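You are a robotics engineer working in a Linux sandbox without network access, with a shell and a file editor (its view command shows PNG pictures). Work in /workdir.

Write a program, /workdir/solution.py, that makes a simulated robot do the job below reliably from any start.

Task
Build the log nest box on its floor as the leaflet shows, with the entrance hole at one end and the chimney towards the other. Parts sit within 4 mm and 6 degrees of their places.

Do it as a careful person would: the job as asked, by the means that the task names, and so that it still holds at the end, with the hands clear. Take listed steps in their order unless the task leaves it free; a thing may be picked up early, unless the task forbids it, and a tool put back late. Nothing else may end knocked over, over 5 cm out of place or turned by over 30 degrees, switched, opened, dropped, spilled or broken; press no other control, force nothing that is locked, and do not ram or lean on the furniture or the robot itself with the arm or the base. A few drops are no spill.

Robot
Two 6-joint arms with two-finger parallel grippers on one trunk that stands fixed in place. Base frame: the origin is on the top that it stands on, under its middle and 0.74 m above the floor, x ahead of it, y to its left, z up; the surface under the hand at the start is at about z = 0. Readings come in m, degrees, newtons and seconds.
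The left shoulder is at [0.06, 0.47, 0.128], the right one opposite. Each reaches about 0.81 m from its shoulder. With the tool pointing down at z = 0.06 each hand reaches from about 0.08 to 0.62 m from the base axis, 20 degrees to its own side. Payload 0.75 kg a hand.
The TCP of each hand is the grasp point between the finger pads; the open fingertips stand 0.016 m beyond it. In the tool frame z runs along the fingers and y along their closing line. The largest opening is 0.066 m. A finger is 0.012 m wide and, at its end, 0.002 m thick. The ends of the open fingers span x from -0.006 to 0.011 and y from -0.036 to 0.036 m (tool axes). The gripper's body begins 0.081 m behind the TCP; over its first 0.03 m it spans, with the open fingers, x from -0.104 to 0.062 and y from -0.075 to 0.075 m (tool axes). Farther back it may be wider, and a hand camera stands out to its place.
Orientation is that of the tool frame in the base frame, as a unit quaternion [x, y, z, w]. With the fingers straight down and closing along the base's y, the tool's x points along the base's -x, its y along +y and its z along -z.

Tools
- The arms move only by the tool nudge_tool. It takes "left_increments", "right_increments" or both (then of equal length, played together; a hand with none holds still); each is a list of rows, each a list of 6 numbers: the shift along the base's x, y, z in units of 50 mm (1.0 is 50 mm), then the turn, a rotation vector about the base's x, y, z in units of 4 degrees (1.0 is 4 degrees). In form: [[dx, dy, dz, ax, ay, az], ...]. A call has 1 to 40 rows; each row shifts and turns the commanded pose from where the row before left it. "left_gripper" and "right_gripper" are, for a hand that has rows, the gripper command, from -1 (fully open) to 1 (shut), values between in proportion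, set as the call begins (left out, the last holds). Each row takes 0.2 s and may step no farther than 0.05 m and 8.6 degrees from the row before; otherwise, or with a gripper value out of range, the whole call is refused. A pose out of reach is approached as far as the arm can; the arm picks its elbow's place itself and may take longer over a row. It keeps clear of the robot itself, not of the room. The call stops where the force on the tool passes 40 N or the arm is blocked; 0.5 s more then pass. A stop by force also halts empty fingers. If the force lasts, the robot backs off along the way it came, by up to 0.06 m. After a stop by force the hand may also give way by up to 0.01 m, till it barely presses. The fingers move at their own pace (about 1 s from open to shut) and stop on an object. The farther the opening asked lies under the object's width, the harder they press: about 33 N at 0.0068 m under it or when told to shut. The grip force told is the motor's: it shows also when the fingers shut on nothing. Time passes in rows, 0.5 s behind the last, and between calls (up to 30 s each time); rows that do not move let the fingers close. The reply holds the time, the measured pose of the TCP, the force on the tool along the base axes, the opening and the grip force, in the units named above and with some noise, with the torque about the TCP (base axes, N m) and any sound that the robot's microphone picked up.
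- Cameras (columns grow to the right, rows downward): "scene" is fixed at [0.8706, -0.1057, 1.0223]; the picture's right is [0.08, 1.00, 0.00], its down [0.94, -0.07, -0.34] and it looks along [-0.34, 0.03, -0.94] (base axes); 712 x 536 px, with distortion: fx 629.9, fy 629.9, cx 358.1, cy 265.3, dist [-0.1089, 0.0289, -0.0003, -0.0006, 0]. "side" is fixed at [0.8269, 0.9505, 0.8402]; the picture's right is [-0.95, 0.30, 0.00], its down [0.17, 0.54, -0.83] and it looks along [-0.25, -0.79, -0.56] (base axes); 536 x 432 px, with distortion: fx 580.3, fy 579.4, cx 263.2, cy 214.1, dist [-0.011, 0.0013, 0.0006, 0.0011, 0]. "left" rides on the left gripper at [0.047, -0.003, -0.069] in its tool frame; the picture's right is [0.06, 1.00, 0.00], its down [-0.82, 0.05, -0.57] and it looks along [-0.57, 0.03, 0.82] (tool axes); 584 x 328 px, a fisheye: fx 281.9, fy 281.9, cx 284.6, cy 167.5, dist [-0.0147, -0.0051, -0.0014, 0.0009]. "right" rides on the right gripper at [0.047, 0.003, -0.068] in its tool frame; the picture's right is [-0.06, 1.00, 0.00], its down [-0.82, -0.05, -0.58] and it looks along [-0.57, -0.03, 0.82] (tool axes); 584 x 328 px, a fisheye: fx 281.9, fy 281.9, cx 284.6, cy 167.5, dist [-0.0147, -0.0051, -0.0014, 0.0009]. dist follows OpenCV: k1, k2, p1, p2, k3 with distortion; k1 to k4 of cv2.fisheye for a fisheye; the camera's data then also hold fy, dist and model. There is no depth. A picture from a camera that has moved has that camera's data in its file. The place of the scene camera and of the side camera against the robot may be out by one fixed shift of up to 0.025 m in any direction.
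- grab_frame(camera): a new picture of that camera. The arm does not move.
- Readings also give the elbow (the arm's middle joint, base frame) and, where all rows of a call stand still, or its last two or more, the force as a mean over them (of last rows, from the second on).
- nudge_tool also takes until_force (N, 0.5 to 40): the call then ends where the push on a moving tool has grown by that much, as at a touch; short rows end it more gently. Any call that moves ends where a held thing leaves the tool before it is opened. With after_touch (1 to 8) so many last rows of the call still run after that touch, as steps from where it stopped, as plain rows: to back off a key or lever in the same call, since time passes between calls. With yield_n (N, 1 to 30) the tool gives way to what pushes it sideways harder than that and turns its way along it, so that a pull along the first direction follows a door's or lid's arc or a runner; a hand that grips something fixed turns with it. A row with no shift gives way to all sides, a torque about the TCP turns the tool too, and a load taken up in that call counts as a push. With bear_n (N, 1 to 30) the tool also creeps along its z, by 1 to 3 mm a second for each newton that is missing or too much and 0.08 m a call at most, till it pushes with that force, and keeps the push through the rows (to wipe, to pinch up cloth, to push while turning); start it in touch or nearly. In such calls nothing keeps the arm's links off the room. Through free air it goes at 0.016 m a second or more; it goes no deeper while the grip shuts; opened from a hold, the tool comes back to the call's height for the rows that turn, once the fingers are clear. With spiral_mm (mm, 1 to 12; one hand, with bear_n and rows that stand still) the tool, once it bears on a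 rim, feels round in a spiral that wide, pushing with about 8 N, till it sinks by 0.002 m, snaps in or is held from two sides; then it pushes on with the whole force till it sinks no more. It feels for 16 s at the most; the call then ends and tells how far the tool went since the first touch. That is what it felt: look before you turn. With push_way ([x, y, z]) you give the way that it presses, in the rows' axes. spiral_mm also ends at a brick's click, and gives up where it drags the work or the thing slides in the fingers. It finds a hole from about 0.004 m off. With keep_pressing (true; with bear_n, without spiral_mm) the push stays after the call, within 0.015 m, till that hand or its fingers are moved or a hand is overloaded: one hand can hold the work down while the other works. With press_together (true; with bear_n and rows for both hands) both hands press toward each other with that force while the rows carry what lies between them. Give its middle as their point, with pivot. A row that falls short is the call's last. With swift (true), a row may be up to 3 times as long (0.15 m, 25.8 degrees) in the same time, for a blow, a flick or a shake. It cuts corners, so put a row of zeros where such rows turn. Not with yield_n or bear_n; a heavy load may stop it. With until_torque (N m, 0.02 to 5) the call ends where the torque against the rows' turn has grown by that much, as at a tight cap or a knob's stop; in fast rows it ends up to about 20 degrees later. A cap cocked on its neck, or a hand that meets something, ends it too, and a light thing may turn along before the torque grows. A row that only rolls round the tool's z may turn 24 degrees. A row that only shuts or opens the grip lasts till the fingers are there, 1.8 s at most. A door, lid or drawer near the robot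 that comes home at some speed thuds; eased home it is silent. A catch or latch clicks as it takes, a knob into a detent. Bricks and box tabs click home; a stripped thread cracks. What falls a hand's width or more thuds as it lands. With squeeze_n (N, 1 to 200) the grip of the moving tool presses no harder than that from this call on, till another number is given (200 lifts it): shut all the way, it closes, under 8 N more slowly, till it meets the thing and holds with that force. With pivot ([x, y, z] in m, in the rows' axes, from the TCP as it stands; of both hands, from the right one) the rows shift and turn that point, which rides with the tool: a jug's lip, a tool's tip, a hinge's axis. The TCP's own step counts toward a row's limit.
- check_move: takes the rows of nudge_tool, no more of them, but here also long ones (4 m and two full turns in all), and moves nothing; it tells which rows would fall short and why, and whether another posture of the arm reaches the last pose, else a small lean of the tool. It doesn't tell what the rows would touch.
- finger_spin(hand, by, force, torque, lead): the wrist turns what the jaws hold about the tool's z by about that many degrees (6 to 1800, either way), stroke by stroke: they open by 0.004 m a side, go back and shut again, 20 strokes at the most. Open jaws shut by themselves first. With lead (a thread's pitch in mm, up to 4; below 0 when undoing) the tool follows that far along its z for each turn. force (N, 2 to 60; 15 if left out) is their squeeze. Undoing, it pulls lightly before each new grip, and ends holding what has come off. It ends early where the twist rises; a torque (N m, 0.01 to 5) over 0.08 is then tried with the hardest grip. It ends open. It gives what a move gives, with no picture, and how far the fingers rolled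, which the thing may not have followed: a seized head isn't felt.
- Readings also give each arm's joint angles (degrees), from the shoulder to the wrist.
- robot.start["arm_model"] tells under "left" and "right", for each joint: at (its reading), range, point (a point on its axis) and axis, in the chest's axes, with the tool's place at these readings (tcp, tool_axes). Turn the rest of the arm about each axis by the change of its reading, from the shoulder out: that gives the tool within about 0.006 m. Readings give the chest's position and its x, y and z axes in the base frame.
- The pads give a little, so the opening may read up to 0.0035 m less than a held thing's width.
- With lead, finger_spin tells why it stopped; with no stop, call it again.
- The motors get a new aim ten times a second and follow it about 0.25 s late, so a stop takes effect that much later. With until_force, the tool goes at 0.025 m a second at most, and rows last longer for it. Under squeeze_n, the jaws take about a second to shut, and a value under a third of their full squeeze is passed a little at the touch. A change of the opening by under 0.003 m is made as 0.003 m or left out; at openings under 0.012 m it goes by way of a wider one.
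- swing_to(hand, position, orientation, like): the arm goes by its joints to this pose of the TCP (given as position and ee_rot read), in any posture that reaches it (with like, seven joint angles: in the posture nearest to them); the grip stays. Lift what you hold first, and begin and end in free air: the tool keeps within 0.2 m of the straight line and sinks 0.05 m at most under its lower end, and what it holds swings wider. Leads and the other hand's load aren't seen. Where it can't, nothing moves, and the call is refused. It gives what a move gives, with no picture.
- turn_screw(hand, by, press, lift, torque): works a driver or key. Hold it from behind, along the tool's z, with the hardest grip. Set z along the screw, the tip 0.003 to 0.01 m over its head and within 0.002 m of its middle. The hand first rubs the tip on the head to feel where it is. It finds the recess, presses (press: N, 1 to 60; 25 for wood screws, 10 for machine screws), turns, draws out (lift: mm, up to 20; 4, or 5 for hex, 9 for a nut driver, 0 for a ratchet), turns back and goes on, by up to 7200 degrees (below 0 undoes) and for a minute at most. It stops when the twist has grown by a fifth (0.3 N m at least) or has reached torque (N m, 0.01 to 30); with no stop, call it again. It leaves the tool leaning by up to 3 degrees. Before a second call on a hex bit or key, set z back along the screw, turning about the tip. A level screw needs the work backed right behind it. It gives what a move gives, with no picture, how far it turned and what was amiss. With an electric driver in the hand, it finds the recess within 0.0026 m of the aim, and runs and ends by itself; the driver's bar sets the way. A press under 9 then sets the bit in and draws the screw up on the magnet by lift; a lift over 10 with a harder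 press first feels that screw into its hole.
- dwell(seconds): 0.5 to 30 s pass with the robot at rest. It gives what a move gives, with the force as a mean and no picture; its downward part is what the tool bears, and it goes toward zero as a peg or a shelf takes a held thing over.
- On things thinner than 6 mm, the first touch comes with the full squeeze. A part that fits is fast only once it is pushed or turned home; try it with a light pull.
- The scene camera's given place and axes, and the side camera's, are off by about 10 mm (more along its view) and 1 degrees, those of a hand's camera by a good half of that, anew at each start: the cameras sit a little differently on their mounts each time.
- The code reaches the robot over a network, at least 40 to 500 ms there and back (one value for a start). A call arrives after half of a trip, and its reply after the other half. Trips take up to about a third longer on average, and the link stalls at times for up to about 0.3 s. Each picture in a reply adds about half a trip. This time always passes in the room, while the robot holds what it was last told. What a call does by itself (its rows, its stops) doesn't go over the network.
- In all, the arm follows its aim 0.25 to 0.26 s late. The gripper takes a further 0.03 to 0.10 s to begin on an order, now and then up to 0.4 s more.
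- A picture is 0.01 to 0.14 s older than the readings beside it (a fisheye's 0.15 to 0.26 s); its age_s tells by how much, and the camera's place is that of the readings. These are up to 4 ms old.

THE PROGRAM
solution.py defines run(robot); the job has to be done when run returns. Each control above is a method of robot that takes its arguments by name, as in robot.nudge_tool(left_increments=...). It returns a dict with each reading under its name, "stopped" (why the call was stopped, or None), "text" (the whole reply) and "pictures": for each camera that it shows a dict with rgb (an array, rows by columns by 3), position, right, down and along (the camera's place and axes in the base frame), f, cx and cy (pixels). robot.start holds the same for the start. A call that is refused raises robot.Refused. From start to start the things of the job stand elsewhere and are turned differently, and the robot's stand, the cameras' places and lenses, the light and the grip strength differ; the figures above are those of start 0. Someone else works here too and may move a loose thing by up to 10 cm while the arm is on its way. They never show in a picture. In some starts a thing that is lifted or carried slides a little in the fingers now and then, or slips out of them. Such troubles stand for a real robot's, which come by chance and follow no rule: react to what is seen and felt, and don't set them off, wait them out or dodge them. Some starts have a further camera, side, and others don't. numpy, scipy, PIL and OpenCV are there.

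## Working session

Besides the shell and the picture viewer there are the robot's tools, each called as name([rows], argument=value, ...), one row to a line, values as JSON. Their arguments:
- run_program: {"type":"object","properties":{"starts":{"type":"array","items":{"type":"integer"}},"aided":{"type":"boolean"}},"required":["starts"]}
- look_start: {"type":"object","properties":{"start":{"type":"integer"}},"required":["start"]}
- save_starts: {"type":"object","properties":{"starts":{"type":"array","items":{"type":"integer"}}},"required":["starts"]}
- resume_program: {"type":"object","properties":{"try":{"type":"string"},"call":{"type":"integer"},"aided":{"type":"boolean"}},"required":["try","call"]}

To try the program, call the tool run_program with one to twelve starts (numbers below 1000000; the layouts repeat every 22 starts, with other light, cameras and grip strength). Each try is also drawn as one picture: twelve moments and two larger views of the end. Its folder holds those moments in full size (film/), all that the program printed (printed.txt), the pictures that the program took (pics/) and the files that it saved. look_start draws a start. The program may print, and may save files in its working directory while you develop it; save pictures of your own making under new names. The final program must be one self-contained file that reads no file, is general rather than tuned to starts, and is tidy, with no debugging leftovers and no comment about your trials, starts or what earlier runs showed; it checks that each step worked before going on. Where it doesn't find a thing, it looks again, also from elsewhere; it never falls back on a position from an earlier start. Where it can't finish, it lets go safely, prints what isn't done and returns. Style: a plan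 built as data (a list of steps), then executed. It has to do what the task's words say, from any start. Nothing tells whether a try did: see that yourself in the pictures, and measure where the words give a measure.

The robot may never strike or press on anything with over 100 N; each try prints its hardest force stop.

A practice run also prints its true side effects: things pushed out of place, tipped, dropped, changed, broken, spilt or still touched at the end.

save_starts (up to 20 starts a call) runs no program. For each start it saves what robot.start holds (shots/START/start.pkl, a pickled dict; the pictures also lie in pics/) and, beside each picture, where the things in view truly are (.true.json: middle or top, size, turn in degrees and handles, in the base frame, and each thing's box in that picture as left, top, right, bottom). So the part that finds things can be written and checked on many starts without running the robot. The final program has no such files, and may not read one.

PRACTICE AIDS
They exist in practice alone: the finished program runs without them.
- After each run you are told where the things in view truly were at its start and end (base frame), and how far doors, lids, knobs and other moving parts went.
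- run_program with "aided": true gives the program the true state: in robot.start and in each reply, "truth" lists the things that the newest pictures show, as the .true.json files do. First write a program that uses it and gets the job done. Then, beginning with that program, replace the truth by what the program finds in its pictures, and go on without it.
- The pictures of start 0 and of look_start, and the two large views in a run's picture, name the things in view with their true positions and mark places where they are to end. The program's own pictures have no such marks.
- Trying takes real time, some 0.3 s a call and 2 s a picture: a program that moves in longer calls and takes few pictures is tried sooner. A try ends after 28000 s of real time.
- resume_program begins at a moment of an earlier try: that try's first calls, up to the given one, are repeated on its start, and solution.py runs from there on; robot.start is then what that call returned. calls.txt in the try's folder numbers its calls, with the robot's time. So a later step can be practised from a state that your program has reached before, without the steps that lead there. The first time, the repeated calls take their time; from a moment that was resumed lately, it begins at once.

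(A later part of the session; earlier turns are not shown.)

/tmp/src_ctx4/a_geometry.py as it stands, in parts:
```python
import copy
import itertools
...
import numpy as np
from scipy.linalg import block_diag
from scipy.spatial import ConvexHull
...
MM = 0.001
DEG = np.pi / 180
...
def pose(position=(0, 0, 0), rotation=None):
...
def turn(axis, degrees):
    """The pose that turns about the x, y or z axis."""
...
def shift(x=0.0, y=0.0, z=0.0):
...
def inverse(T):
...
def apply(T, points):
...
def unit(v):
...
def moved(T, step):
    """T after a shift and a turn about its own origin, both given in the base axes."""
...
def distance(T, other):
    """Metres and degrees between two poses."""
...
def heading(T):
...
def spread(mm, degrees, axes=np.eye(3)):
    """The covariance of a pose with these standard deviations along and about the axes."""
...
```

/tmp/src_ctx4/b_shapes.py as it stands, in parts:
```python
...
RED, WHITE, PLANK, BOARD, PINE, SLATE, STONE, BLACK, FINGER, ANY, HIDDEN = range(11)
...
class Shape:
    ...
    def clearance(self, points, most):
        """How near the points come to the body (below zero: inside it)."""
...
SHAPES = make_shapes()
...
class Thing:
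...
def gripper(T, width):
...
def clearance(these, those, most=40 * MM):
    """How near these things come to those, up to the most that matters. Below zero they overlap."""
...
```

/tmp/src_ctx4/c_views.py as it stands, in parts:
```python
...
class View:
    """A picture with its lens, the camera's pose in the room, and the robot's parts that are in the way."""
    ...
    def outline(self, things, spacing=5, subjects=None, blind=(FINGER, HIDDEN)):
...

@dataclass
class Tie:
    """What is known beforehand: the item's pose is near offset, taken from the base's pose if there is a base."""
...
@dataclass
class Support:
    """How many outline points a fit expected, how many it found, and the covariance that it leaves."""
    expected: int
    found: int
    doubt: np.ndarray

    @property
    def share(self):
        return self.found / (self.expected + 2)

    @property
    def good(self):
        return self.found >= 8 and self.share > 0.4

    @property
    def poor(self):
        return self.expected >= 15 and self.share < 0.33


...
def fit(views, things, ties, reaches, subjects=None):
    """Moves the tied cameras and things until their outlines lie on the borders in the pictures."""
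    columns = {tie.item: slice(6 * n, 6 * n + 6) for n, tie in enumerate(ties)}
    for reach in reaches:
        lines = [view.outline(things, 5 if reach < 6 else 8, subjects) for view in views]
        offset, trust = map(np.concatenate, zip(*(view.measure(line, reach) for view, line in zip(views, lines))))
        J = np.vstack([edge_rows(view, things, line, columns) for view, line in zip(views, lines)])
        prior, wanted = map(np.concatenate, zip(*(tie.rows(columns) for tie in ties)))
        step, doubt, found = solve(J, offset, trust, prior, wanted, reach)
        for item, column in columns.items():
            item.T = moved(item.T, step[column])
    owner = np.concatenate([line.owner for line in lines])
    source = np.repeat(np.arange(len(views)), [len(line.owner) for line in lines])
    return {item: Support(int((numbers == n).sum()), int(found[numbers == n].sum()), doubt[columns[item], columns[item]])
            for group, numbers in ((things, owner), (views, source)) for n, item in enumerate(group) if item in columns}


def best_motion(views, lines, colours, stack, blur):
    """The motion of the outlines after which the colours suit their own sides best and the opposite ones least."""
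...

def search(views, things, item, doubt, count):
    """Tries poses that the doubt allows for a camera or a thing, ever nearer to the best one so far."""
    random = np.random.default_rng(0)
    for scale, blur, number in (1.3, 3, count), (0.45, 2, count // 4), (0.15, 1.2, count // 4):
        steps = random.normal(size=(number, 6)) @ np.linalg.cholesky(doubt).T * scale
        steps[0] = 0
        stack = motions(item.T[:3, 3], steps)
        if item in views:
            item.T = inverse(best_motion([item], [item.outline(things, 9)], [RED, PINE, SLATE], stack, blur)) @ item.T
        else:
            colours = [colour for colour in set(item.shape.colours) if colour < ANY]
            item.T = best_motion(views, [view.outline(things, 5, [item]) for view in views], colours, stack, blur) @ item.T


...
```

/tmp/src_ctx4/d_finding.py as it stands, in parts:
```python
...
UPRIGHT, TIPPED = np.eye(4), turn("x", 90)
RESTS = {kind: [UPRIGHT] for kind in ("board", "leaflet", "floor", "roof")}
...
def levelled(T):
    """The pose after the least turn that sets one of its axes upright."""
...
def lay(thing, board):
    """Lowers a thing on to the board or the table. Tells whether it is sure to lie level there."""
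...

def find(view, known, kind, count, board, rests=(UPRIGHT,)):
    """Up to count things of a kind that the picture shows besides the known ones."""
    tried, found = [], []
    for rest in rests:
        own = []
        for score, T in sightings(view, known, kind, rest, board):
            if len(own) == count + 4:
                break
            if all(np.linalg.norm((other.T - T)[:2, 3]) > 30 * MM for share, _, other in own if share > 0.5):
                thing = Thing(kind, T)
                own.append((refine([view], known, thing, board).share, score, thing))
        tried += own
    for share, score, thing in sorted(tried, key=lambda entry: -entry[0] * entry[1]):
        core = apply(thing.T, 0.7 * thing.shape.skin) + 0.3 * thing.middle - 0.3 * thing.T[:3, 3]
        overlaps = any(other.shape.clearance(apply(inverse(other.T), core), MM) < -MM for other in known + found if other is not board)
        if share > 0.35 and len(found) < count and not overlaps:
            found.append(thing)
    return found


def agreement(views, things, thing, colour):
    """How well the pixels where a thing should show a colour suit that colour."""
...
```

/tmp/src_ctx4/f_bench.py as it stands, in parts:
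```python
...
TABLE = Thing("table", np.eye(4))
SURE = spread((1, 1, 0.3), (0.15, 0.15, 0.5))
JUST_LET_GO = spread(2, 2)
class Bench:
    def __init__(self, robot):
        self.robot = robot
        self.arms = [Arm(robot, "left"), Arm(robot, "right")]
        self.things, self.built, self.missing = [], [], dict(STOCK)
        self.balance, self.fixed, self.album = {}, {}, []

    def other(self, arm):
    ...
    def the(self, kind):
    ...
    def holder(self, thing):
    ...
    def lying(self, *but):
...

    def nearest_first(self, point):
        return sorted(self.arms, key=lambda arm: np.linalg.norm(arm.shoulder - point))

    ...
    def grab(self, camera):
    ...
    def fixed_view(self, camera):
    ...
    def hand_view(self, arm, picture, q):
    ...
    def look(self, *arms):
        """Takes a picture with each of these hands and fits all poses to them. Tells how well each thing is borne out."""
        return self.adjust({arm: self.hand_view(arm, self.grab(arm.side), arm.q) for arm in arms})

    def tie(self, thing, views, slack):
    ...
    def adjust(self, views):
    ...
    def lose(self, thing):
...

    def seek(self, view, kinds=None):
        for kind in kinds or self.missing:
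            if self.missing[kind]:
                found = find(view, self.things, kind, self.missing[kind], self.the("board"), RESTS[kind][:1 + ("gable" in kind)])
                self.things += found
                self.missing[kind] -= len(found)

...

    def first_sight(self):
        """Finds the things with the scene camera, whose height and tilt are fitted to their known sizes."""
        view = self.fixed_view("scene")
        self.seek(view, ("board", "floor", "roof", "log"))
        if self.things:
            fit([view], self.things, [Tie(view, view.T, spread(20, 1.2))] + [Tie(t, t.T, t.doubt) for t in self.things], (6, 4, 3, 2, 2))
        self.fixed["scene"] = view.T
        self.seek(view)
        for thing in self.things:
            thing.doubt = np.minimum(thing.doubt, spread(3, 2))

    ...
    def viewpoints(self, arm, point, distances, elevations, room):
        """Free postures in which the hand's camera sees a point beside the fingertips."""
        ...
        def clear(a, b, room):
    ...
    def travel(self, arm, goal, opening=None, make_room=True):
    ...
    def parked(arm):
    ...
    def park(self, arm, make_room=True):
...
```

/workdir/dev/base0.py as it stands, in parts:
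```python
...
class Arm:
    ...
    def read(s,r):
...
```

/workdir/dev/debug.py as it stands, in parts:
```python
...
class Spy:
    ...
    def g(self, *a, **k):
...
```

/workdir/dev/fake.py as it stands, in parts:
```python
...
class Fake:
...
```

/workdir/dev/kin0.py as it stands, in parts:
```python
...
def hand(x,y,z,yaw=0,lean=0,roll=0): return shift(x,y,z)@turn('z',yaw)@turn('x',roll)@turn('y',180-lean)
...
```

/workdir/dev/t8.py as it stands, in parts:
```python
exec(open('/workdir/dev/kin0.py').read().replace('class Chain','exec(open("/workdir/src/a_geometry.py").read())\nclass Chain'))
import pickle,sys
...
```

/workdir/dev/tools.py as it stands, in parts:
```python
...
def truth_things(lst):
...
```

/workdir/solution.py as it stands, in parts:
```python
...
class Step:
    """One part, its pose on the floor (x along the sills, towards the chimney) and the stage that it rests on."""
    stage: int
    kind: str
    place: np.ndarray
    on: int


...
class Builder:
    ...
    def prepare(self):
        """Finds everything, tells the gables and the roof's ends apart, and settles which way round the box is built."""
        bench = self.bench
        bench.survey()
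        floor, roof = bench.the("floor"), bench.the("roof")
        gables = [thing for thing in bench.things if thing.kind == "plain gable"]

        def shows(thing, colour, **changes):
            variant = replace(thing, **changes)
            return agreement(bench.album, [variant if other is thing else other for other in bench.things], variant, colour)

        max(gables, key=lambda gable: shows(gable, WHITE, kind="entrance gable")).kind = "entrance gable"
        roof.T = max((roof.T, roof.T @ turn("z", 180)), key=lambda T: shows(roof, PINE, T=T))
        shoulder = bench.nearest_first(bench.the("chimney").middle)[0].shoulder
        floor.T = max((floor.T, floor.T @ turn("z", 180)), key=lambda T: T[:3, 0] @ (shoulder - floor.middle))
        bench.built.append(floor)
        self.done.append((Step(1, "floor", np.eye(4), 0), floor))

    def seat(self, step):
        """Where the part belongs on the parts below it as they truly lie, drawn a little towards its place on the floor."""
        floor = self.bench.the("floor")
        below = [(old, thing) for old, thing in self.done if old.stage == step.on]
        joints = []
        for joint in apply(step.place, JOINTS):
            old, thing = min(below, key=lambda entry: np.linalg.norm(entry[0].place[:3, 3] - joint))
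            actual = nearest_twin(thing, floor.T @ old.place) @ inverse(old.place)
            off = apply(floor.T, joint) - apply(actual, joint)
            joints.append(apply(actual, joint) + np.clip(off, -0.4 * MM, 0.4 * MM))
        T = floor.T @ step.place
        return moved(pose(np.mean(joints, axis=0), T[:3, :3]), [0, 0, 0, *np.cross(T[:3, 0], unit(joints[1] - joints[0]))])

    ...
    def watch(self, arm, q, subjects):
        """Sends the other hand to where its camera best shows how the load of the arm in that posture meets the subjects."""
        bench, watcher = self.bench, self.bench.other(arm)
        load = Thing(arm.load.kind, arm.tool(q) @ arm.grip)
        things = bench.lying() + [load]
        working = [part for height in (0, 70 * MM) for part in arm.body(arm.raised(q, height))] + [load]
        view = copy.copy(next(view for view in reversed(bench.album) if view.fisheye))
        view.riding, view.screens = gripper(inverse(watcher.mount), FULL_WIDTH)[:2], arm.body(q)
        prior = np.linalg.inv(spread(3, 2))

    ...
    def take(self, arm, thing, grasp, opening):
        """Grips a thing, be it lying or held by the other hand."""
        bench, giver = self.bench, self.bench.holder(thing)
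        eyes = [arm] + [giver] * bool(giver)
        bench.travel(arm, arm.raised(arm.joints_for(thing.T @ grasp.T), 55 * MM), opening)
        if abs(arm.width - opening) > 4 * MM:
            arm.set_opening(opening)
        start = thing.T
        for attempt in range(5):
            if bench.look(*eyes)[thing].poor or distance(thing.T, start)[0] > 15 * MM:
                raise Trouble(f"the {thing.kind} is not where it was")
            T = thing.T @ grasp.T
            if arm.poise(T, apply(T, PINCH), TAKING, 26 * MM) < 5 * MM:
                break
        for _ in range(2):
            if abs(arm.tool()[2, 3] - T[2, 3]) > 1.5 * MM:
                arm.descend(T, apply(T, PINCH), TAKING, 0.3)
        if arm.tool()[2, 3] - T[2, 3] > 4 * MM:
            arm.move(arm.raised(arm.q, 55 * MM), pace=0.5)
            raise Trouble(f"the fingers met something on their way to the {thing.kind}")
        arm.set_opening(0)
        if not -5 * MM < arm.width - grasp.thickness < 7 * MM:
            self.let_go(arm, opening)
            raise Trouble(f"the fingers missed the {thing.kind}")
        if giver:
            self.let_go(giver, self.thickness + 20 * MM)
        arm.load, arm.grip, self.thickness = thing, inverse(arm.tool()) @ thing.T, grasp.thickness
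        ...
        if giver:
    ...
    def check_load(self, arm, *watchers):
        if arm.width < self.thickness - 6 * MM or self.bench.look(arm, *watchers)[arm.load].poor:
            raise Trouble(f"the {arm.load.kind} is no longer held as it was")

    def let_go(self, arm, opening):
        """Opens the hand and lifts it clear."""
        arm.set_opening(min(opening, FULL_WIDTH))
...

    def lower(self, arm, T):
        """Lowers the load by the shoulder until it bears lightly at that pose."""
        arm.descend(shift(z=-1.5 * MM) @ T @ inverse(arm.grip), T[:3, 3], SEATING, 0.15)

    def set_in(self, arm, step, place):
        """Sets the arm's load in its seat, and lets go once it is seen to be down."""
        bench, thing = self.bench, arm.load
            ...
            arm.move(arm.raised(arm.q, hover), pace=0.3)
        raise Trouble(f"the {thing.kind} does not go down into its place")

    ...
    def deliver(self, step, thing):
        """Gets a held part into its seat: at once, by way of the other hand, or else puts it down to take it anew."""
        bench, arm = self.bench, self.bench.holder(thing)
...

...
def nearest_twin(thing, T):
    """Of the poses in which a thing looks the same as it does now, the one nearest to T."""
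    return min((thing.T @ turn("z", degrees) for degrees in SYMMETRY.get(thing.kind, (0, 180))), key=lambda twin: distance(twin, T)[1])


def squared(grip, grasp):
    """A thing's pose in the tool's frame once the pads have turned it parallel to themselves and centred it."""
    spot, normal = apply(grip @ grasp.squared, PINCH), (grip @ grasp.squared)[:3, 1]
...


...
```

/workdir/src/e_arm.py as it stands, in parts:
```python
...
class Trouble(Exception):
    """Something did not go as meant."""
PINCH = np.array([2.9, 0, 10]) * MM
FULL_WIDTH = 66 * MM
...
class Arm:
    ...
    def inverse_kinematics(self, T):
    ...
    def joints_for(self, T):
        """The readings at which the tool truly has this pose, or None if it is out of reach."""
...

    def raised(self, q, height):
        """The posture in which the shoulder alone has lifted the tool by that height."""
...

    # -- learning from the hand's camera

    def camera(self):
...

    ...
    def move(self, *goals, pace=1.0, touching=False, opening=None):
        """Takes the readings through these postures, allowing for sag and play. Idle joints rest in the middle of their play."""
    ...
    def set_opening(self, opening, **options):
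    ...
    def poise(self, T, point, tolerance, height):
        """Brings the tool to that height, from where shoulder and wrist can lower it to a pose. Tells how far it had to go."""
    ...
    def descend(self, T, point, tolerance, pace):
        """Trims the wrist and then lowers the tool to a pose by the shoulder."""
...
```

```bash
cd /workdir; cat > src/g_routes.py <<'E'


# ---------------------------------------------------------------- choosing grasps and routes

@dataclass(eq=False)
class Grasp:
    """The tool's pose in the frame of the thing that it holds, before and after the pads have squared that thing."""
    T: np.ndarray
    squared: np.ndarray
    thickness: float
    cost: float


LENS = np.array([(47, 0, -69)]) * MM
LEANS, CROSSES, SIDES = range(-60, 61, 10), (0, -12, 12, -24, 24), (turn("x", 90), turn("x", -90))


def grasps(kind, spots, thickness, crosses=(0,), leans=LEANS, frames=(UPRIGHT,)):
    """Grasps at these spots (mm along, mm up) that lean along the thing or across it, and leave the camera its view."""
    made = []
    for frame, (along, up), about, lean, cross in itertools.product(frames, spots, (0, 180), leans, crosses):
        spot = frame @ shift(along * MM, 0, up * MM) @ turn("z", about)
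        T, squared = (spot @ turn("x", tilt) @ turn("y", 180 - lean) @ pose(-PINCH) for tilt in (cross, 0))
        sight = SHAPES[kind].clearance(apply(squared, LENS), 35 * MM) / MM
        if sight > 18:
            made.append(Grasp(T, squared if cross else T, thickness * MM, (along / 30) ** 2 + abs(cross) / 6 + (35 - sight) / 10))
    return made


def bar_grasps(kind, alongs, up, thickness):
    return (grasps(kind, [(along, up) for along in alongs], thickness, CROSSES)
            + grasps(kind, [(along, 0) for along in alongs], thickness, frames=SIDES))


def gable_grasps(kind):
    """By its faces, or between its foot and its slot if it lies flat."""
    return (grasps(kind, [(0, 53), (-24, 50), (24, 50), (-46, 34), (46, 34)], 22, CROSSES)
            + grasps(kind, [(0, 8.5)], 59.5, leans=(-10, 0, 10), frames=[shift(z=29.8 * MM) @ side for side in SIDES]))


GRASPS = {
    "log": bar_grasps("log", (0, -16, 16, -32, 32), 0, 22),
    "plain gable": gable_grasps("plain gable"),
    "entrance gable": gable_grasps("entrance gable"),
    "ridge pole": bar_grasps("ridge pole", (0, -12, 12, -24, 24, -36, 36), 2.5, 16),
    "roof": grasps("roof", [(along, 82) for along in (0, -12, 12, -24, 24)], 28),
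    "chimney": grasps("chimney", [(0, 0)], 25.5, leans=range(-180, 180, 10), frames=(UPRIGHT, turn("z", 90))),
}
APPROACH = 0, 15 * MM, 40 * MM


def sideways(T):
    """Whether the fingers close along the z of the frame in which the tool has this pose."""
    return abs(T[2, 1]) > 0.6


def wrist_of(T):
    return apply(T, np.array([0, 0, -0.1]))


def cheapest(options, surcharge, most=7.0, patience=150):
    """The least costly of (cost, choice) pairs, once a surcharge that is slow to work out is added."""
    best = None
    for cost, choice in sorted(options, key=lambda option: option[0])[:patience]:
        if cost >= most:
            break
        total = cost + surcharge(choice)
        if total < most:
            most, best = total, choice
    return best


class Router:
    """Works out, for one thing and the places where it may go, how the hands can get it there."""

    def __init__(self, bench, thing, places=(), without=None):
        self.bench, self.thing, self.places = bench, thing, places
        self.around = bench.lying(thing, without)
        self.grasps = GRASPS[thing.kind]
        self.known = {}

    @staticmethod
    def strain(arm, at, T, most_tilt=66):
        """The cost of the arm's posture when it holds the thing at that pose."""
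        tool = at @ T
        tilt = np.arccos(np.clip(-tool[2, 2], -1, 1)) / DEG
        if tilt > most_tilt or sideways(tool) and most_tilt < 90:
            return np.inf
        return arm.strain(arm.joints_for(tool)) + 0.5 * (tilt / 55) ** 2

    def squeeze(self, arm, at, T, opening):
        """The surcharge for how tightly the arm passes other things on its way down to the thing at that pose."""
        key = arm, at.tobytes(), T.tobytes(), opening
        if key not in self.known:
            things, board = self.around + [Thing(self.thing.kind, at)], self.bench.the("board")
            q, room = arm.joints_for(at @ T), 1.0
            for height in APPROACH:
                body = arm.body(arm.raised(q, height), opening)
                room = min(room, clearance(body[:2], [other for other in self.around if other is not board], 8 * MM) / (7 * MM),
                           clearance(body[2:], things + [TABLE], 16 * MM) / (15 * MM))
                if room < 0.22:
                    break
            self.known[key] = np.inf if room < 0.22 else (1 / room - 1) ** 2 + (1 - room)
        return self.known[key]

    def opening(self, arm, grasp):
        """The surcharge for taking the thing as it lies, and how wide to open for that."""
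        options = [(min(grasp.thickness + spare * MM, FULL_WIDTH), cost) for spare, cost in ((24, 0), (17, 0.2), (11, 0.7))]
        return min((cost + self.squeeze(arm, self.thing.T, grasp.T, opening), opening) for opening, cost in options)

    def reach(self, arm, T):
        return min(self.strain(arm, place, T) for place in self.places)

    def ends(self, arm, T, thickness):
        """The surcharge for setting the thing in its place with that grasp, and the place."""
        options = [(self.strain(arm, place, T), place) for place in self.places]
        options = [(cost + self.squeeze(arm, place, T, thickness + 10 * MM), place) for cost, place in options if cost < np.inf]
        return min(options, key=lambda option: option[0], default=(np.inf, None))

    def takes(self):
        """The arms and grasps that reach the thing as it lies, with their costs."""
        if "takes" not in self.known:
            options = [(grasp.cost + self.strain(arm, self.thing.T, grasp.T), (arm, grasp)) for arm in self.bench.arms for grasp in self.grasps]
            self.known["takes"] = [option for option in options if option[0] < np.inf]
        return self.known["takes"]

    def receivers(self, arm, at_worst=np.inf):
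        """The grasps from above, with the cost of reaching the place with them."""
        if (arm, at_worst) not in self.known:
            options = [(grasp.cost + min(at_worst, self.reach(arm, grasp.T)), grasp)
                       for grasp in self.grasps if grasp.T is grasp.squared and not sideways(grasp.T)]
            self.known[arm, at_worst] = [option for option in options if option[0] < np.inf]
        return self.known[arm, at_worst]

    def place_is_open(self):
        options = [(cost, (arm, grasp)) for arm in self.bench.arms for cost, grasp in self.receivers(arm)]
        return cheapest(options, lambda choice: self.ends(choice[0], choice[1].T, choice[1].thickness)[0], 10) is not None

    def direct(self):
        """An arm and a grasp that serve both to take the thing and to set it in its place."""
        def surcharge(choice):
            arm, grasp = choice
            cost = self.opening(arm, grasp)[0]
            return cost if cost == np.inf else cost + self.ends(arm, grasp.squared, grasp.thickness)[0] - self.reach(arm, grasp.squared)

        return cheapest([(cost + self.reach(arm, grasp.squared), (arm, grasp)) for cost, (arm, grasp) in self.takes()], surcharge, 6.5)

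    def apart(self, T, thickness, grasp):
        """The surcharge for how near two hands come that hold the thing at once."""
        key = T.tobytes(), grasp
        if key not in self.known:
            gone = T @ shift(z=-30 * MM) if sideways(T) else shift(z=30 * MM) @ T
            room = min(clearance(gripper(giving, min(thickness + 20 * MM, FULL_WIDTH)), gripper(taking, grasp.thickness + 24 * MM), 25 * MM)
                       for giving, taking in ((T, grasp.T), (T, shift(z=30 * MM) @ grasp.T), (gone, grasp.T)))
            self.known[key] = np.inf if room < 7 * MM else 0.6 * (25 * MM / room - 1) ** 2
        return self.known[key]

    def taker(self, giver, T, thickness, most):
        """The cost and the grasp with which the other arm can take the thing over, to set it in its place or just upright."""
        arm, at_worst = self.bench.other(giver), 3 if sideways(T) else np.inf

        def surcharge(grasp):
            cost = self.apart(T, thickness, grasp)
            if cost == np.inf:
                return cost
            return cost + min(at_worst, self.ends(arm, grasp.T, grasp.thickness)[0]) - min(at_worst, self.reach(arm, grasp.T))

        facing = {grasp: cost for cost, grasp in self.receivers(arm, at_worst) if np.linalg.norm(wrist_of(grasp.T) - wrist_of(T)) > 0.11}
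        grasp = cheapest(zip(facing.values(), facing), surcharge, most, 40)
        return (np.inf, None) if grasp is None else (facing[grasp] + surcharge(grasp), grasp)

    def relay(self):
        """An arm and a grasp with which to take the thing so that the other arm can take it over."""
        def surcharge(choice):
            arm, grasp = choice
            cost = self.opening(arm, grasp)[0]
            return cost if cost == np.inf else cost + self.taker(arm, grasp.squared, grasp.thickness, 7)[0]

        options = [(cost, (arm, grasp)) for cost, (arm, grasp) in self.takes()
                   if sideways(grasp.T) or abs(wrist_of(grasp.T)[0]) > 55 * MM and self.receivers(self.bench.other(arm))]
        return cheapest(options, surcharge, 12, 40)

    def any_grasp(self):
        return cheapest(self.takes(), lambda choice: self.opening(*choice)[0], 12, 400)

    def meeting(self, giver, grasp):
        """Where in the air the giver should hold the thing for the other arm."""
        taker, held = self.bench.other(giver), inverse(giver.grip)
        between = shift(*-(apply(held, PINCH) + apply(grasp.T, PINCH)) / 2)
        options = []
        for x, y, z, yaw in itertools.product((0.33, 0.37, 0.41, 0.45), (-0.06, 0, 0.06), (0.2, 0.25, 0.29, 0.33), range(0, 360, 15)):
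            at = shift(x, y, z) @ turn("z", yaw) @ between
            cost = self.strain(giver, at, held, 110)
            options.append((cost + self.strain(taker, at, grasp.T) if cost < np.inf else cost, at))

        def surcharge(at):
            giving, taking = giver.body(giver.joints_for(at @ held)), taker.body(taker.joints_for(at @ grasp.T))
            room = min(clearance(giving + taking + [Thing(self.thing.kind, at)], self.around, 50 * MM),
                       clearance(giving[3:], taking, 50 * MM), clearance(giving, taking[3:], 50 * MM))
            return np.inf if room < 24 * MM else 2 * (1 - room / (50 * MM))

        return cheapest(options, surcharge, 10)

    def spot(self, arm):
        """A free spot on the board where the arm can put the thing down, well within reach and with room all round."""
        board, held = self.bench.the("board"), inverse(arm.grip)
        rest = levelled(turn("z", -heading(self.thing.T)) @ pose(rotation=self.thing.T[:3, :3]))
        others = [other for other in self.around if other is not board]
        options = []
        for x, y, yaw in itertools.product(np.linspace(-0.14, 0.14, 11), np.linspace(-0.4, 0.4, 29), range(0, 360, 30)):
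            thing = Thing(self.thing.kind, board.T @ shift(x, y) @ turn("z", yaw) @ rest)
            reach = np.linalg.norm(thing.T[:3, 3] - arm.shoulder)
            if reach < 0.65 and lay(thing, board):
                options.append((self.strain(arm, thing.T, held) + 8 * abs(reach - 0.42), thing))

        def surcharge(thing):
            room = clearance([thing], others, 50 * MM)
            return np.inf if room < 10 * MM else 4 * (1 - room / (50 * MM)) + self.squeeze(arm, thing.T, held, arm.thickness + 10 * MM)

        thing = cheapest(options, surcharge, 14, len(options))
        return thing and thing.T
E
python3 - <<'E'
p='/workdir/src/c_views.py'; s=open(p).read()
s=s.replace('''    """How many outline points a fit expected, how many it found, and the covariance that it leaves."""
    expected: int
    found: int
    doubt: np.ndarray

    @property
    def share(self):
        return self.found / (self.expected + 2)

    @property
    def good(self):
        return self.found >= 8 and self.share > 0.4

    @property
    def poor(self):
        return self.expected >= 15 and self.share < 0.33
''','''    """How well a fit is borne out: by what share of the outline, in all and for the worst way of sliding."""

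    def __init__(self, normals, found, doubt):
        self.expected, self.found, self.doubt = len(found), found.sum(), doubt
        self.share = self.found / (self.expected + 2)
        self.weakest = eigh(*(part.T @ part + 3 * np.eye(3) for part in (normals[found], normals)), eigvals_only=True)[0]
        self.good = self.found >= 8 and self.share > 0.4 and self.weakest > 0.3
        self.poor = self.expected >= 15 and (self.share < 0.33 or self.weakest < 0.22)
''').replace('''@dataclass
class Support:''','class Support:')
s=s.replace('''    return {item: Support(int((numbers == n).sum()), int(found[numbers == n].sum()), doubt[columns[item], columns[item]])
''','''    normals = unit(np.vstack([line.pull for line in lines]))
    return {item: Support(normals[numbers == n], found[numbers == n], doubt[columns[item], columns[item]])
''')
open(p,'w').write(s)
p='/workdir/src/a_geometry.py'; s=open(p).read()
s=s.replace('import block_diag','import block_diag, eigh')
open(p,'w').write(s)
E
```

```text
(no output)
```

```bash
cd /workdir; python3 - <<'E'
p='src/d_finding.py'; s=open(p).read()
s=s.replace('''def find(view, known, kind, count, board, rests=(UPRIGHT,)):''','''def find(view, known, kind, count, board, rests=(UPRIGHT,), least=0.35):''')
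s=s.replace('if share > 0.35 and len(found)','if share > least and len(found)')
open(p,'w').write(s)

p='src/e_arm.py'; s=open(p).read()
s=s.replace('''    # -- learning from the hand's camera
''','''    def withdrawn(self, height):
        """The posture in which the open fingers have left what was between them."""
        back = self.joints_for(self.tool() @ shift(z=-height))
        return back if abs(self.tool()[2, 1]) > 0.3 and back is not None else self.raised(self.q, height)

    def has_lost_load(self):
        return self.load is not None and self.width < 0.6 * self.thickness

    # -- learning from the hand's camera
''')
open(p,'w').write(s)

p='src/f_bench.py'; s=open(p).read()
s=s.replace('''        self.balance, self.fixed, self.album = {}, {}, []
''','''        self.cameras = [camera for camera in ("scene", "side") if camera in robot.start["pictures"]]
        self.balance, self.fixed, self.album = {}, {}, []
''')
s=s.replace('''    def nearest_first(self, point):''','''    def loose(self):
        return [thing for thing in self.lying(*self.built) if thing.kind not in ("board", "leaflet", "floor")]

    def nearest_first(self, point):''')
s=s.replace('''        return self.adjust({arm: self.hand_view(arm, self.grab(arm.side), arm.q) for arm in arms})
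''','''        support = self.adjust({arm: self.hand_view(arm, self.grab(arm.side), arm.q) for arm in arms})
        if any(support[thing].poor and support[thing].expected > 30 for thing in self.loose() + [self.the("floor")]):
            self.glance()
        return support
''')
a=s.index('    def seek(self'); b=s.index('    def first_sight')
s=s[:a]+'''    def seek(self, view, kinds=None, any_way_up=True):
        for kind in kinds or self.missing:
            if self.missing[kind]:
                found = find(view, self.things, kind, self.missing[kind], self.the("board"), RESTS[kind][:1 + any_way_up])
                self.things += found
                self.missing[kind] -= len(found)

    def glance(self, camera="scene"):
        """Checks with a fixed camera that the things still lie where they did, and looks for those that don't."""
        view = self.fixed_view(camera)
        before = {thing: thing.T for thing in self.things}
        support = fit([view], self.things, [Tie(view, view.T, spread(3, 0.2))] + [Tie(t, t.T, spread(1.5, 1)) for t in before], (3, 2))
        self.fixed[camera] = view.T
        for thing, T in before.items():
            thing.T = T
        if support[self.the("floor")].poor:
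            self.follow_box(view)
        suspects = [thing for thing in self.loose() if support[thing].poor]
        while suspects:
            known = [thing for thing in self.things if thing not in suspects]
            thing = suspects.pop()
            for found in find(view, known, thing.kind, 1, self.the("board"), RESTS[thing.kind], 0.45):
                thing.T, thing.doubt = found.T, found.doubt
        self.seek(view)

    def follow_box(self, view):
        """Finds the floor, with all that is built on it, after it has been pushed elsewhere."""
        floor = self.the("floor")
        box = [floor] + [thing for thing in self.built if thing is not floor]
        before = {thing: thing.T for thing in box}
        search([view], self.things, floor, spread((45, 45, 0.01), (0.01, 0.01, 12)), 60000, box[1:])
        support = fit([view], self.things, [self.tie(thing, {}, 3) for thing in box[:1]] + [
            Tie(thing, inverse(before[floor]) @ before[thing], SURE, floor) for thing in box[1:]], (3, 2, 2), box)
        if support[floor].share > 0.5:
            floor.doubt = spread((10, 10, 0.3), (0.15, 0.15, 5))
        else:
            for thing, T in before.items():
                thing.T = T

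    def peer(self, point, distance=0.24):
        """Looks at a point from above with the nearest free hand that can."""
        for arm in self.nearest_first(point):
            postures = [] if arm.load else list(self.viewpoints(arm, point, (distance, distance + 0.08), (45, 60, 75), 50 * MM))
            if postures:
                self.travel(arm, min(postures, key=lambda q: arm.strain(q) + 2 * (arm.tool(q) @ arm.mount)[2, 2]), FULL_WIDTH)
                return self.look(arm)
        return None

    def inspect(self):
        """Takes a close look at each thing that is only roughly placed."""
        for thing in self.loose() + [self.the("floor")]:
            if thing.doubt[0, 0] > (4 * MM) ** 2:
                support = self.peer(thing.middle)
                if support and thing.kind == "roof":
                    self.turn_roof(self.album[-1:])
                if support and support[thing].poor and thing.kind != "floor":
                    self.lose(thing)
                thing.doubt = np.minimum(thing.doubt, spread(3, 3))

    def hunt(self, kind):
        """Looks for a missing thing with the fixed cameras, and then with the hands' from all over the table."""
        for arm in self.arms:
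            self.park(arm)
        for camera in self.cameras:
            if self.missing[kind]:
                self.glance(camera)
        for x, y in itertools.product((0, 0.2, -0.2), (0, 0.3, -0.3, 0.55, -0.55)):
            if self.missing[kind] and self.peer(apply(self.the("board").T, np.array([x, y, 0])), 0.3):
                self.seek(self.album[-1], [kind])
        self.inspect()

    def shows(self, views, thing, colour, **changes):
        variant = replace(thing, **changes)
        return agreement(views, [variant if other is thing else other for other in self.things], variant, colour)

    def turn_roof(self, views):
        """Settles at which end of the roof its peg stands."""
        roof = self.the("roof")
        roof.T = max((roof.T, roof.T @ turn("z", 180)), key=lambda T: self.shows(views, roof, PINE, T=T))

'''+s[b:]
s=s.replace('''        self.seek(view, ("board", "floor", "roof", "log"))
''','''        self.seek(view, ("board", "floor", "roof", "log"), False)
''')
open(p,'w').write(s)

p='src/c_views.py'; s=open(p).read()
s=s.replace('''def search(views, things, item, doubt, count):
    """Tries poses that the doubt allows for a camera or a thing, ever nearer to the best one so far."""''','''def search(views, things, item, doubt, count, riders=()):
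    """Tries poses that the doubt allows for a camera, or a thing with its riders, ever nearer to the best one so far."""''')
s=s.replace('''            item.T = best_motion(views, [view.outline(things, 5, [item]) for view in views], colours, stack, blur) @ item.T
''','''            motion = best_motion(views, [view.outline(things, 5, [item, *riders]) for view in views], colours, stack, blur)
            for thing in item, *riders:
                thing.T = motion @ thing.T
''')
open(p,'w').write(s)
E
cat > src/h_job.py <<'E'


# ---------------------------------------------------------------- the plan, as the leaflet shows it

@dataclass(eq=False)
class Step:
    """One part, its pose on the floor (x along the sills, towards the chimney) and the stage that it rests on."""
    stage: int
    kind: str
    place: np.ndarray
    on: int


SILL, COURSE, WALL = 18 * MM, 12 * MM, 56 * MM
EAVES = SILL + 6 * COURSE
ACROSS = turn("z", 90)

FOUNDATION = Step(1, "floor", np.eye(4), 0)
PLAN = [Step(1 + course, "log", shift(z=SILL + course * COURSE) @ turn("z", 90 * (course % 2)) @ shift(y=side * WALL), course)
        for course in range(1, 7) for side in (1, -1)] + [
    Step(8, "entrance gable", shift(-WALL, 0, EAVES) @ ACROSS, 7),
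    Step(8, "plain gable", shift(WALL, 0, EAVES) @ ACROSS, 7),
    Step(9, "ridge pole", shift(z=EAVES + 67.5 * MM), 8),
    Step(10, "roof", shift(z=EAVES + 16 * MM), 8),
    Step(11, "chimney", shift(40.2 * MM, 0, EAVES + 127.6 * MM), 10),
]

# The turns that leave a part looking the same, where it meets the parts below, and how high it waits before it goes down.
HALF_TURNS = [np.eye(4), turn("z", 180)]
TWINS = {"roof": [np.eye(4)], "chimney": [turn("z", 90 * k) @ turn("x", flip) for k in range(4) for flip in (0, 180)]}
JOINTS = np.array([(-WALL, 0, 0), (WALL, 0, 0)])
HOVER = {"log": 13 * MM, "plain gable": 14 * MM, "entrance gable": 14 * MM, "ridge pole": 22 * MM, "roof": 22 * MM, "chimney": 24 * MM}

TAKING = np.repeat([1.0 * MM, 1.2 * DEG], 3)
SEATING = np.array([0.5 * MM, 0.5 * MM, 0.5 * MM, 1.0 * DEG, 1.0 * DEG, 0.4 * DEG])
MOST_SETBACKS = 12


def twins(kind, T):
    return [T @ twin for twin in TWINS.get(kind, HALF_TURNS)]


def nearest_twin(thing, T):
    """Of the poses in which a thing looks the same as it does now, the one nearest to T."""
    return min(twins(thing.kind, thing.T), key=lambda twin: distance(twin, T)[1])


def misfit(thing, seat):
    """How far a part is off its seat at its joints: sideways, and upwards."""
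    joints = JOINTS * (0.2 if thing.kind == "chimney" else 1)
    off = apply(nearest_twin(thing, seat), joints) - apply(seat, joints)
    return np.abs(off[:, :2] @ seat[:2, :2]).max(), off[:, 2].max()


def squared(grip, grasp):
    """A thing's pose in the tool's frame once the pads have turned it parallel to themselves and centred it."""
    spot, normal = apply(grip @ grasp.squared, PINCH), (grip @ grasp.squared)[:3, 1]
    turned = moved(pose(spot), [0, 0, 0, *np.cross(normal, (0, 1, 0))]) @ pose(-spot) @ grip
    return shift(y=-spot[1]) @ turned


# ---------------------------------------------------------------- carrying it out

class Builder:
    def __init__(self, robot):
        self.bench = Bench(robot)
        self.done = {}

    def prepare(self):
        """Finds everything, tells the gables and the roof's ends apart, and settles which way round the box is built."""
        bench = self.bench
        bench.survey()
        floor = bench.the("floor")
        gables = [thing for thing in bench.things if thing.kind == "plain gable"]
        max(gables, key=lambda gable: bench.shows(bench.album, gable, WHITE, kind="entrance gable")).kind = "entrance gable"
        bench.turn_roof(bench.album)
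        shoulder = bench.nearest_first(bench.the("chimney").middle)[0].shoulder
        floor.T = max(twins("floor", floor.T), key=lambda T: T[:3, 0] @ (shoulder - floor.middle))
        bench.built.append(floor)
        self.done[FOUNDATION] = floor

    def seat(self, step):
        """Where the part belongs on the parts below it as they truly lie, drawn a little towards its place on the floor."""
        floor = self.bench.the("floor")
        joints = []
        for joint in apply(step.place, JOINTS):
            below = min((old for old in self.done if old.stage == step.on), key=lambda old: np.linalg.norm(old.place[:3, 3] - joint))
            actual = apply(nearest_twin(self.done[below], floor.T @ below.place) @ inverse(below.place), joint)
            joints.append(actual + np.clip(apply(floor.T, joint) - actual, -0.4 * MM, 0.4 * MM))
        T = floor.T @ step.place
        return moved(pose(np.mean(joints, axis=0), T[:3, :3]), [0, 0, 0, *np.cross(T[:3, 0], unit(joints[1] - joints[0]))])

    def places(self, step):
        return twins(step.kind, self.seat(step))

    def sits(self, step, thing):
        across, up = misfit(thing, self.seat(step))
        return across < 3 * MM and up < 2.5 * MM

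    # -- handling one part

    def watch(self, arm, q, subjects):
        """Sends the other hand to where its camera best shows how the load of the arm in that posture meets the subjects."""
        bench, watcher = self.bench, self.bench.other(arm)
        load = Thing(arm.load.kind, arm.tool(q) @ arm.grip)
        things = bench.lying() + [load]
        working = [part for height in (0, 70 * MM) for part in arm.body(arm.raised(q, height))] + [load]
        view = copy.copy(bench.album[-1])
        view.riding, view.screens = gripper(inverse(watcher.mount), FULL_WIDTH)[:2], arm.body(q)
        prior = np.linalg.inv(spread(3, 2))

        def blur(posture):
            if clearance(watcher.body(posture, FULL_WIDTH), working, 50 * MM) < 49 * MM:
                return np.inf
            view.T = watcher.tool(posture) @ watcher.mount
            line = view.outline(things, 8, subjects + [load])
            J = np.hstack([line.pull, np.cross(line.point - load.T[:3, 3], line.pull)])
            own = line.owner == len(things) - 1
            doubt = sum(np.linalg.inv(J[part].T @ J[part] + prior) for part in (own, ~own))
            return np.sqrt(np.diag(doubt) @ SEATING ** -2) + 0.1 * watcher.strain(posture)

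        options = list(bench.viewpoints(watcher, load.middle, (0.17, 0.23, 0.3, 0.38), (15, 30, 45), 30 * MM))
        best = min(options, key=blur, default=None)
        if best is None or blur(best) == np.inf:
            bench.park(watcher)
            return []
        if blur(watcher.q) > 1.15 * blur(best):
            if bench.apart(watcher, best) < 35 * MM:
                bench.travel(arm, arm.raised(q, 60 * MM))
            bench.travel(watcher, best, FULL_WIDTH)
        return [watcher]

    def take(self, arm, thing, grasp, opening):
        """Grips a thing, be it lying or held by the other hand."""
        bench, giver = self.bench, self.bench.holder(thing)
        eyes = [arm] + [giver] * bool(giver)
        bench.travel(arm, arm.raised(arm.joints_for(thing.T @ grasp.T), 55 * MM), opening)
        if abs(arm.width - opening) > 4 * MM:
            arm.set_opening(opening)
        start = thing.T
        for _ in range(5):
            poor = bench.look(*eyes)[thing].poor
            if poor and thing.T is start and thing in bench.loose():
                bench.lose(thing)
            if poor or distance(thing.T, start)[0] > 15 * MM:
                raise Trouble(f"the {thing.kind} is not where it was")
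            T = thing.T @ grasp.T
            if not giver and Router(bench, thing).squeeze(arm, thing.T, grasp.T, opening) == np.inf:
                raise Trouble(f"the way to the {thing.kind} is no longer free")
            if arm.poise(T, apply(T, PINCH), TAKING, 26 * MM) < 5 * MM:
                break
        for _ in range(2):
            if abs(arm.tool()[2, 3] - T[2, 3]) > 1.5 * MM:
                arm.descend(T, apply(T, PINCH), TAKING, 0.3)
        if arm.tool()[2, 3] - T[2, 3] > 4 * MM:
            raise Trouble(f"the fingers met something on their way to the {thing.kind}")
        arm.set_opening(0)
        if not -5 * MM < arm.width - grasp.thickness < 7 * MM:
            arm.set_opening(opening)
            raise Trouble(f"the fingers missed the {thing.kind}")
        if giver:
            giver.set_opening(min(giver.thickness + 20 * MM, FULL_WIDTH))
            giver.load = None
        arm.load, arm.grip, arm.thickness = thing, inverse(arm.tool()) @ thing.T, grasp.thickness
        if arm.width < grasp.thickness:
            arm.grip = squared(arm.grip, grasp)
        if thing in bench.built:
            bench.built.remove(thing)
        if giver:
            giver.move(giver.withdrawn(55 * MM), pace=0.5)
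            bench.park(giver, False)
        else:
            arm.move(arm.raised(arm.q, 50 * MM), pace=0.5)
        self.check_load(arm)

    def check_load(self, arm, *watchers):
        if arm.has_lost_load() or self.bench.look(arm, *watchers)[arm.load].poor:
            raise Trouble(f"the {arm.load.kind} is no longer held as it was")

    def let_go(self, arm):
        """Opens the hand and lifts it clear."""
        arm.set_opening(min(arm.thickness + 10 * MM, FULL_WIDTH))
        arm.load.doubt = JUST_LET_GO
        arm.load = None
        arm.move(arm.withdrawn(55 * MM), pace=0.5)

    def lower(self, arm, T):
        """Lowers the load by the shoulder until it bears lightly at that pose."""
        arm.descend(shift(z=-1.5 * MM) @ T @ inverse(arm.grip), T[:3, 3], SEATING, 0.15)

    def set_in(self, arm, step, place):
        """Sets the arm's load in its seat, and lets go once it is seen to be down."""
        bench, thing = self.bench, arm.load
        hover = HOVER[thing.kind]
        q = arm.joints_for(place @ inverse(arm.grip))
        watchers = self.watch(arm, arm.raised(q, hover), [part for old, part in self.done.items() if old.stage >= step.on - 1])
        bench.travel(arm, arm.raised(q, hover + 25 * MM), make_room=not watchers)
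        for _ in range(6):
            for _ in range(5):
                self.check_load(arm, *watchers)
                place = min(self.places(step), key=lambda T: distance(T, thing.T)[1])
                if arm.poise(place @ inverse(arm.grip), place[:3, 3], SEATING, hover) < 3 * MM:
                    break
            self.lower(arm, place)
            self.check_load(arm, *watchers)
            if misfit(thing, self.seat(step))[1] < 3.5 * MM:
                bench.built.append(thing)
                self.let_go(arm)
                bench.look(arm, *watchers)
                return
            arm.move(arm.raised(arm.q, hover), pace=0.3)
        raise Trouble(f"the {thing.kind} does not go down into its place")

    def put_down(self, arm):
        """Lays the arm's load on a free spot of the board."""
        bench = self.bench
        at = Router(bench, arm.load).spot(arm)
        if at is None:
            raise Trouble(f"there is no room to put the {arm.load.kind} down")
        bench.travel(arm, arm.raised(arm.joints_for(at @ inverse(arm.grip)), 35 * MM))
        bench.look(arm)
        arm.poise(at @ inverse(arm.grip), at[:3, 3], TAKING, 12 * MM)
        self.lower(arm, at)
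        self.let_go(arm)
        bench.look(arm)

    def pick(self, router, choice):
        self.take(choice[0], router.thing, choice[1], router.opening(*choice)[1])
        return choice[0]

    def clear_away(self, thing):
        router = Router(self.bench, thing)
        choice = router.any_grasp()
        if choice is None:
            raise Trouble(f"the {thing.kind} is in the way and cannot be taken")
        self.put_down(self.pick(router, choice))

    # -- one step of the plan

    def fetch(self, step, parts):
        """Takes up one of the parts, or else clears away a thing that hinders. Tells which arm holds the part."""
        bench, places = self.bench, self.places(step)
        routers = [Router(bench, thing, places) for thing in parts]
        if routers[0].place_is_open():
            for routes in (Router.direct, Router.relay), (Router.any_grasp,):
                for router, route in itertools.product(routers, routes):
                    choice = route(router)
                    if choice:
                        return self.pick(router, choice)
        for thing in parts:
            near = sorted(bench.loose(), key=lambda other: min(clearance([other], [Thing(thing.kind, T)], 0.2) for T in (thing.T, places[0])))
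            for other in near[:6]:
                router = Router(bench, thing, places, other)
                if other is not thing and router.place_is_open() and router.any_grasp() and Router(bench, other).any_grasp():
                    return self.clear_away(other)
        raise Trouble(f"no {step.kind} can be brought to its place")

    def deliver(self, step, arm):
        """Gets a held part into its seat: at once, by way of the other hand, or else puts it down to take it anew."""
        bench = self.bench
        for _ in range(3):
            router, taker = Router(bench, arm.load, self.places(step)), bench.other(arm)
            cost, place = router.ends(arm, inverse(arm.grip), arm.thickness)
            grasp = None if cost < 6 else router.taker(arm, inverse(arm.grip), arm.thickness, min(cost, 12))[1]
            at = grasp and router.meeting(arm, grasp)
            if at is None:
                break
            bench.travel(arm, arm.joints_for(at @ inverse(arm.grip)))
            self.check_load(arm)
            self.take(taker, arm.load, grasp, grasp.thickness + 24 * MM)
            arm = taker
        if cost < 12:
            self.set_in(arm, step, place)
        else:
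            self.put_down(arm)

    def carry_out(self, step):
        """Makes one move towards the step. Parts nearest to the box go first, while its walls are low."""
        bench = self.bench
        arm = next((arm for arm in bench.arms if arm.load), None)
        strays = sorted((thing for thing in bench.built if thing not in self.done.values()), key=lambda thing: -thing.T[2, 3])
        if arm and (strays or arm.load.kind != step.kind):
            return self.put_down(arm)
        if len(strays) > 1 or strays and strays[0].kind != step.kind:
            return self.clear_away(strays[0])
        if not arm:
            parts = strays or [thing for thing in bench.loose() if thing.kind == step.kind]
            if not parts:
                return bench.hunt(step.kind)
            arm = self.fetch(step, sorted(parts, key=lambda thing: np.linalg.norm(thing.middle - bench.the("floor").middle)))
        if arm:
            thing = arm.load
            self.deliver(step, arm)
            if thing in bench.built and self.sits(step, thing):
                self.done[step] = thing

    # -- the whole job

    def review(self):
        """Looks over the bench, and strikes off each step whose part has left its seat, with all that rests on it."""
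        self.bench.glance()
        self.bench.inspect()
        for step in PLAN:
            if step in self.done and not self.sits(step, self.done[step]):
                self.done = {old: thing for old, thing in self.done.items() if old is not step and old.on < step.stage}
        return [step for step in PLAN if step not in self.done]

    def recover(self):
        """After a mishap: notes what was dropped, and gets the hands clear of the work."""
        bench = self.bench
        for arm in sorted(bench.arms, key=lambda arm: arm.load is not None):
            if arm.has_lost_load():
                bench.lose(arm.load)
                arm.load = None
            if not arm.load and arm.width < 10 * MM:
                arm.set_opening(25 * MM)
            if bench.room(arm, arm.q) < 20 * MM:
                arm.move(arm.raised(arm.q, 50 * MM) if arm.load else arm.withdrawn(55 * MM), pace=0.4)
        for arm in bench.arms:
            if not arm.load:
                bench.park(arm, False)

    def build(self):
        """Works through the plan until it is done or one step has failed too often. Tells which steps are left."""
        tries, troubled = collections.Counter(), False
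        left = list(PLAN)
        while left and tries[left[0]] < MOST_SETBACKS:
            try:
                if troubled:
                    self.recover()
                troubled = False
                left = self.review()
                if left:
                    tries[left[0]] += 1
                    self.carry_out(left[0])
            except Trouble as trouble:
                print(f"Stage {left[0].stage}: {trouble}.")
                tries[left[0]] += troubled
                troubled = True
        return left


def run(robot):
    builder = Builder(robot)
    builder.prepare()
    left = builder.build()
    for arm in builder.bench.arms:
        builder.bench.park(arm)
    print("left", len(left))
E
sed -i 's/^import copy$/import collections\nimport copy/' src/a_geometry.py
cat > dev/u8.py <<'E'
# dry run of the planner with perfect perception
exec(open('/workdir/dev/fake.py').read())
import traceback
class Good: poor=False; good=True; expected=100
def dry(n,verbose):
    r=Fake(n); B=Builder(r); b=B.bench
    for a in b.arms: a.sag_and_play=lambda q:(0,0); a.aim=a.inverse_kinematics(r.T[a.side]); a.learn_drag=lambda *k:None
    def survey():
        b.first_sight()
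        raw=json.load(open(f'shots/{n}/pics/000_scene.true.json'))['things']
        tr=truth_things(raw); f=[t for t in tr if t.kind=='floor'][0]; d=f.T[:3,3]-b.the('floor').T[:3,3]
        keep=[t for t in b.things if t.kind in('board','leaflet','roof','chimney') or n==20 and 'gable' in t.kind]
        if n==20: tr=[t for t in tr if 'gable' not in t.kind]
        for t in keep: t.T=shift(d[0],d[1])@t.T
        for t in tr:
            if 'gable' in t.kind: t.kind='plain gable'
        b.things=keep+tr; b.album=[View(r.start['pictures']['scene'],b.balance['scene']),View(r.start['pictures']['left'])]; b.album[0].T=shift(d[0],d[1])@b.fixed['scene']
        for k in b.missing: b.missing[k]=0
        for arm in b.arms: arm.move(arm.raised(arm.q, 80 * MM), b.parked(arm), opening=FULL_WIDTH)
    b.survey=survey; b.glance=lambda:None; b.inspect=lambda:None
    class S(dict):
        def __missing__(s,k): return Good
    b.look=lambda *a:S()
    so=Arm.set_opening
    tk=B.take; out=[]; cnt=collections.Counter()
    def take(arm,thing,g,op):
        arm.set_opening=lambda w,**k:so(arm,w or g.thickness-.002); p=apply(g.T,PINCH); z=g.T[:3,2]; cnt['hand' if b.holder(thing) else 'pick']+=1
        out.append('%s%s%s(%d,%d) o%d l%d c%d w%d'%('>' if b.holder(thing) else '',arm.side[0].upper(),thing.kind[:3],*thing.T[:2,3]*1e3,p[0]*1e3,round(np.arctan2(z[0],-z[2])/DEG),round(np.arcsin(z[1])/DEG),op*1e3)); tk(arm,thing,g,op)
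    B.take=take
    B.lower=lambda arm,T:arm.move(arm.joints_for(T@inverse(arm.grip)))
    co=B.carry_out
    def carry(st):
        t1=time.time()
        try: co(st)
        except Trouble as e:
            cnt['trouble']+=1
            print(n,'TROUBLE',st.stage,e,out[-2:],[f.name for f in traceback.extract_tb(e.__traceback__)][1:])
            if cnt['trouble']>1: raise KeyboardInterrupt
            raise
        if verbose: print(st.stage,st in B.done,out,'%.1fs'%(time.time()-t1),r.n,int(r.t)); out.clear()
    B.carry_out=carry
    t=time.time(); left='?'
    B.prepare()
    try: left=len(B.build())
    except KeyboardInterrupt: pass
    print(n,'left',left,dict(cnt),'cpu %.0f'%(time.time()-t),'sim',int(r.t),flush=True); return B
for n in sys.argv[1:]: B=dry(int(n),len(sys.argv)==2)
E
python3 dev/u8.py 0
```

```text
2 True ['Llog(430,67) o32 l-40 c0 w46'] 1.7s 13 37
2 True ['Rlog(585,-70) o-32 l40 c0 w46'] 1.1s 24 54
3 True ['Rlog(572,-215) o0 l-10 c0 w46'] 0.7s 34 73
3 True ['Rlog(640,-70) o-16 l32 c-21 w46', '>Llog(370,-59) o16 l-40 c0 w46'] 2.5s 54 124
4 True ['Rlog(455,-295) o0 l-10 c0 w39'] 1.2s 65 149
4 True ['Rlog(403,-295) o0 l-10 c0 w39'] 1.2s 76 174
5 True ['Rlog(572,-268) o0 l0 c0 w46'] 0.7s 86 191
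5 True ['Rlog(572,-321) o16 l-30 c0 w46', '>Llog(370,-59) o-16 l40 c0 w46'] 4.0s 107 254
6 True ['Rlog(572,-374) o0 l-20 c0 w46'] 1.2s 118 279
6 True ['Rlog(527,-429) o0 l-10 c0 w46'] 1.3s 129 303
7 True ['Rlog(572,-480) o0 l0 c0 w46'] 0.9s 139 320
7 False ['Lent(585,130) o0 l-40 c0 w46'] 1.4s 149 338
7 True ['Llog(640,130) o16 l-41 c-9 w46'] 1.3s 161 370
8 True ['Lent(415,72) o24 l-50 c0 w46'] 1.6s 172 399
8 True ['Rpla(343,-354) o0 l10 c0 w46'] 1.4s 183 422
9 True ['Lrid(430,122) o23 l-30 c0 w40', '>Rrid(329,-66) o-12 l40 c0 w40'] 4.4s 205 485
10 True ['Lroo(426,261) o24 l-60 c0 w52'] 1.9s 217 517
11 True ['Lchi(551,266) o0 l-180 c-50 w49'] 1.6s 229 548
0 left 0 {'pick': 18, 'hand': 3} cpu 37 sim 548
```

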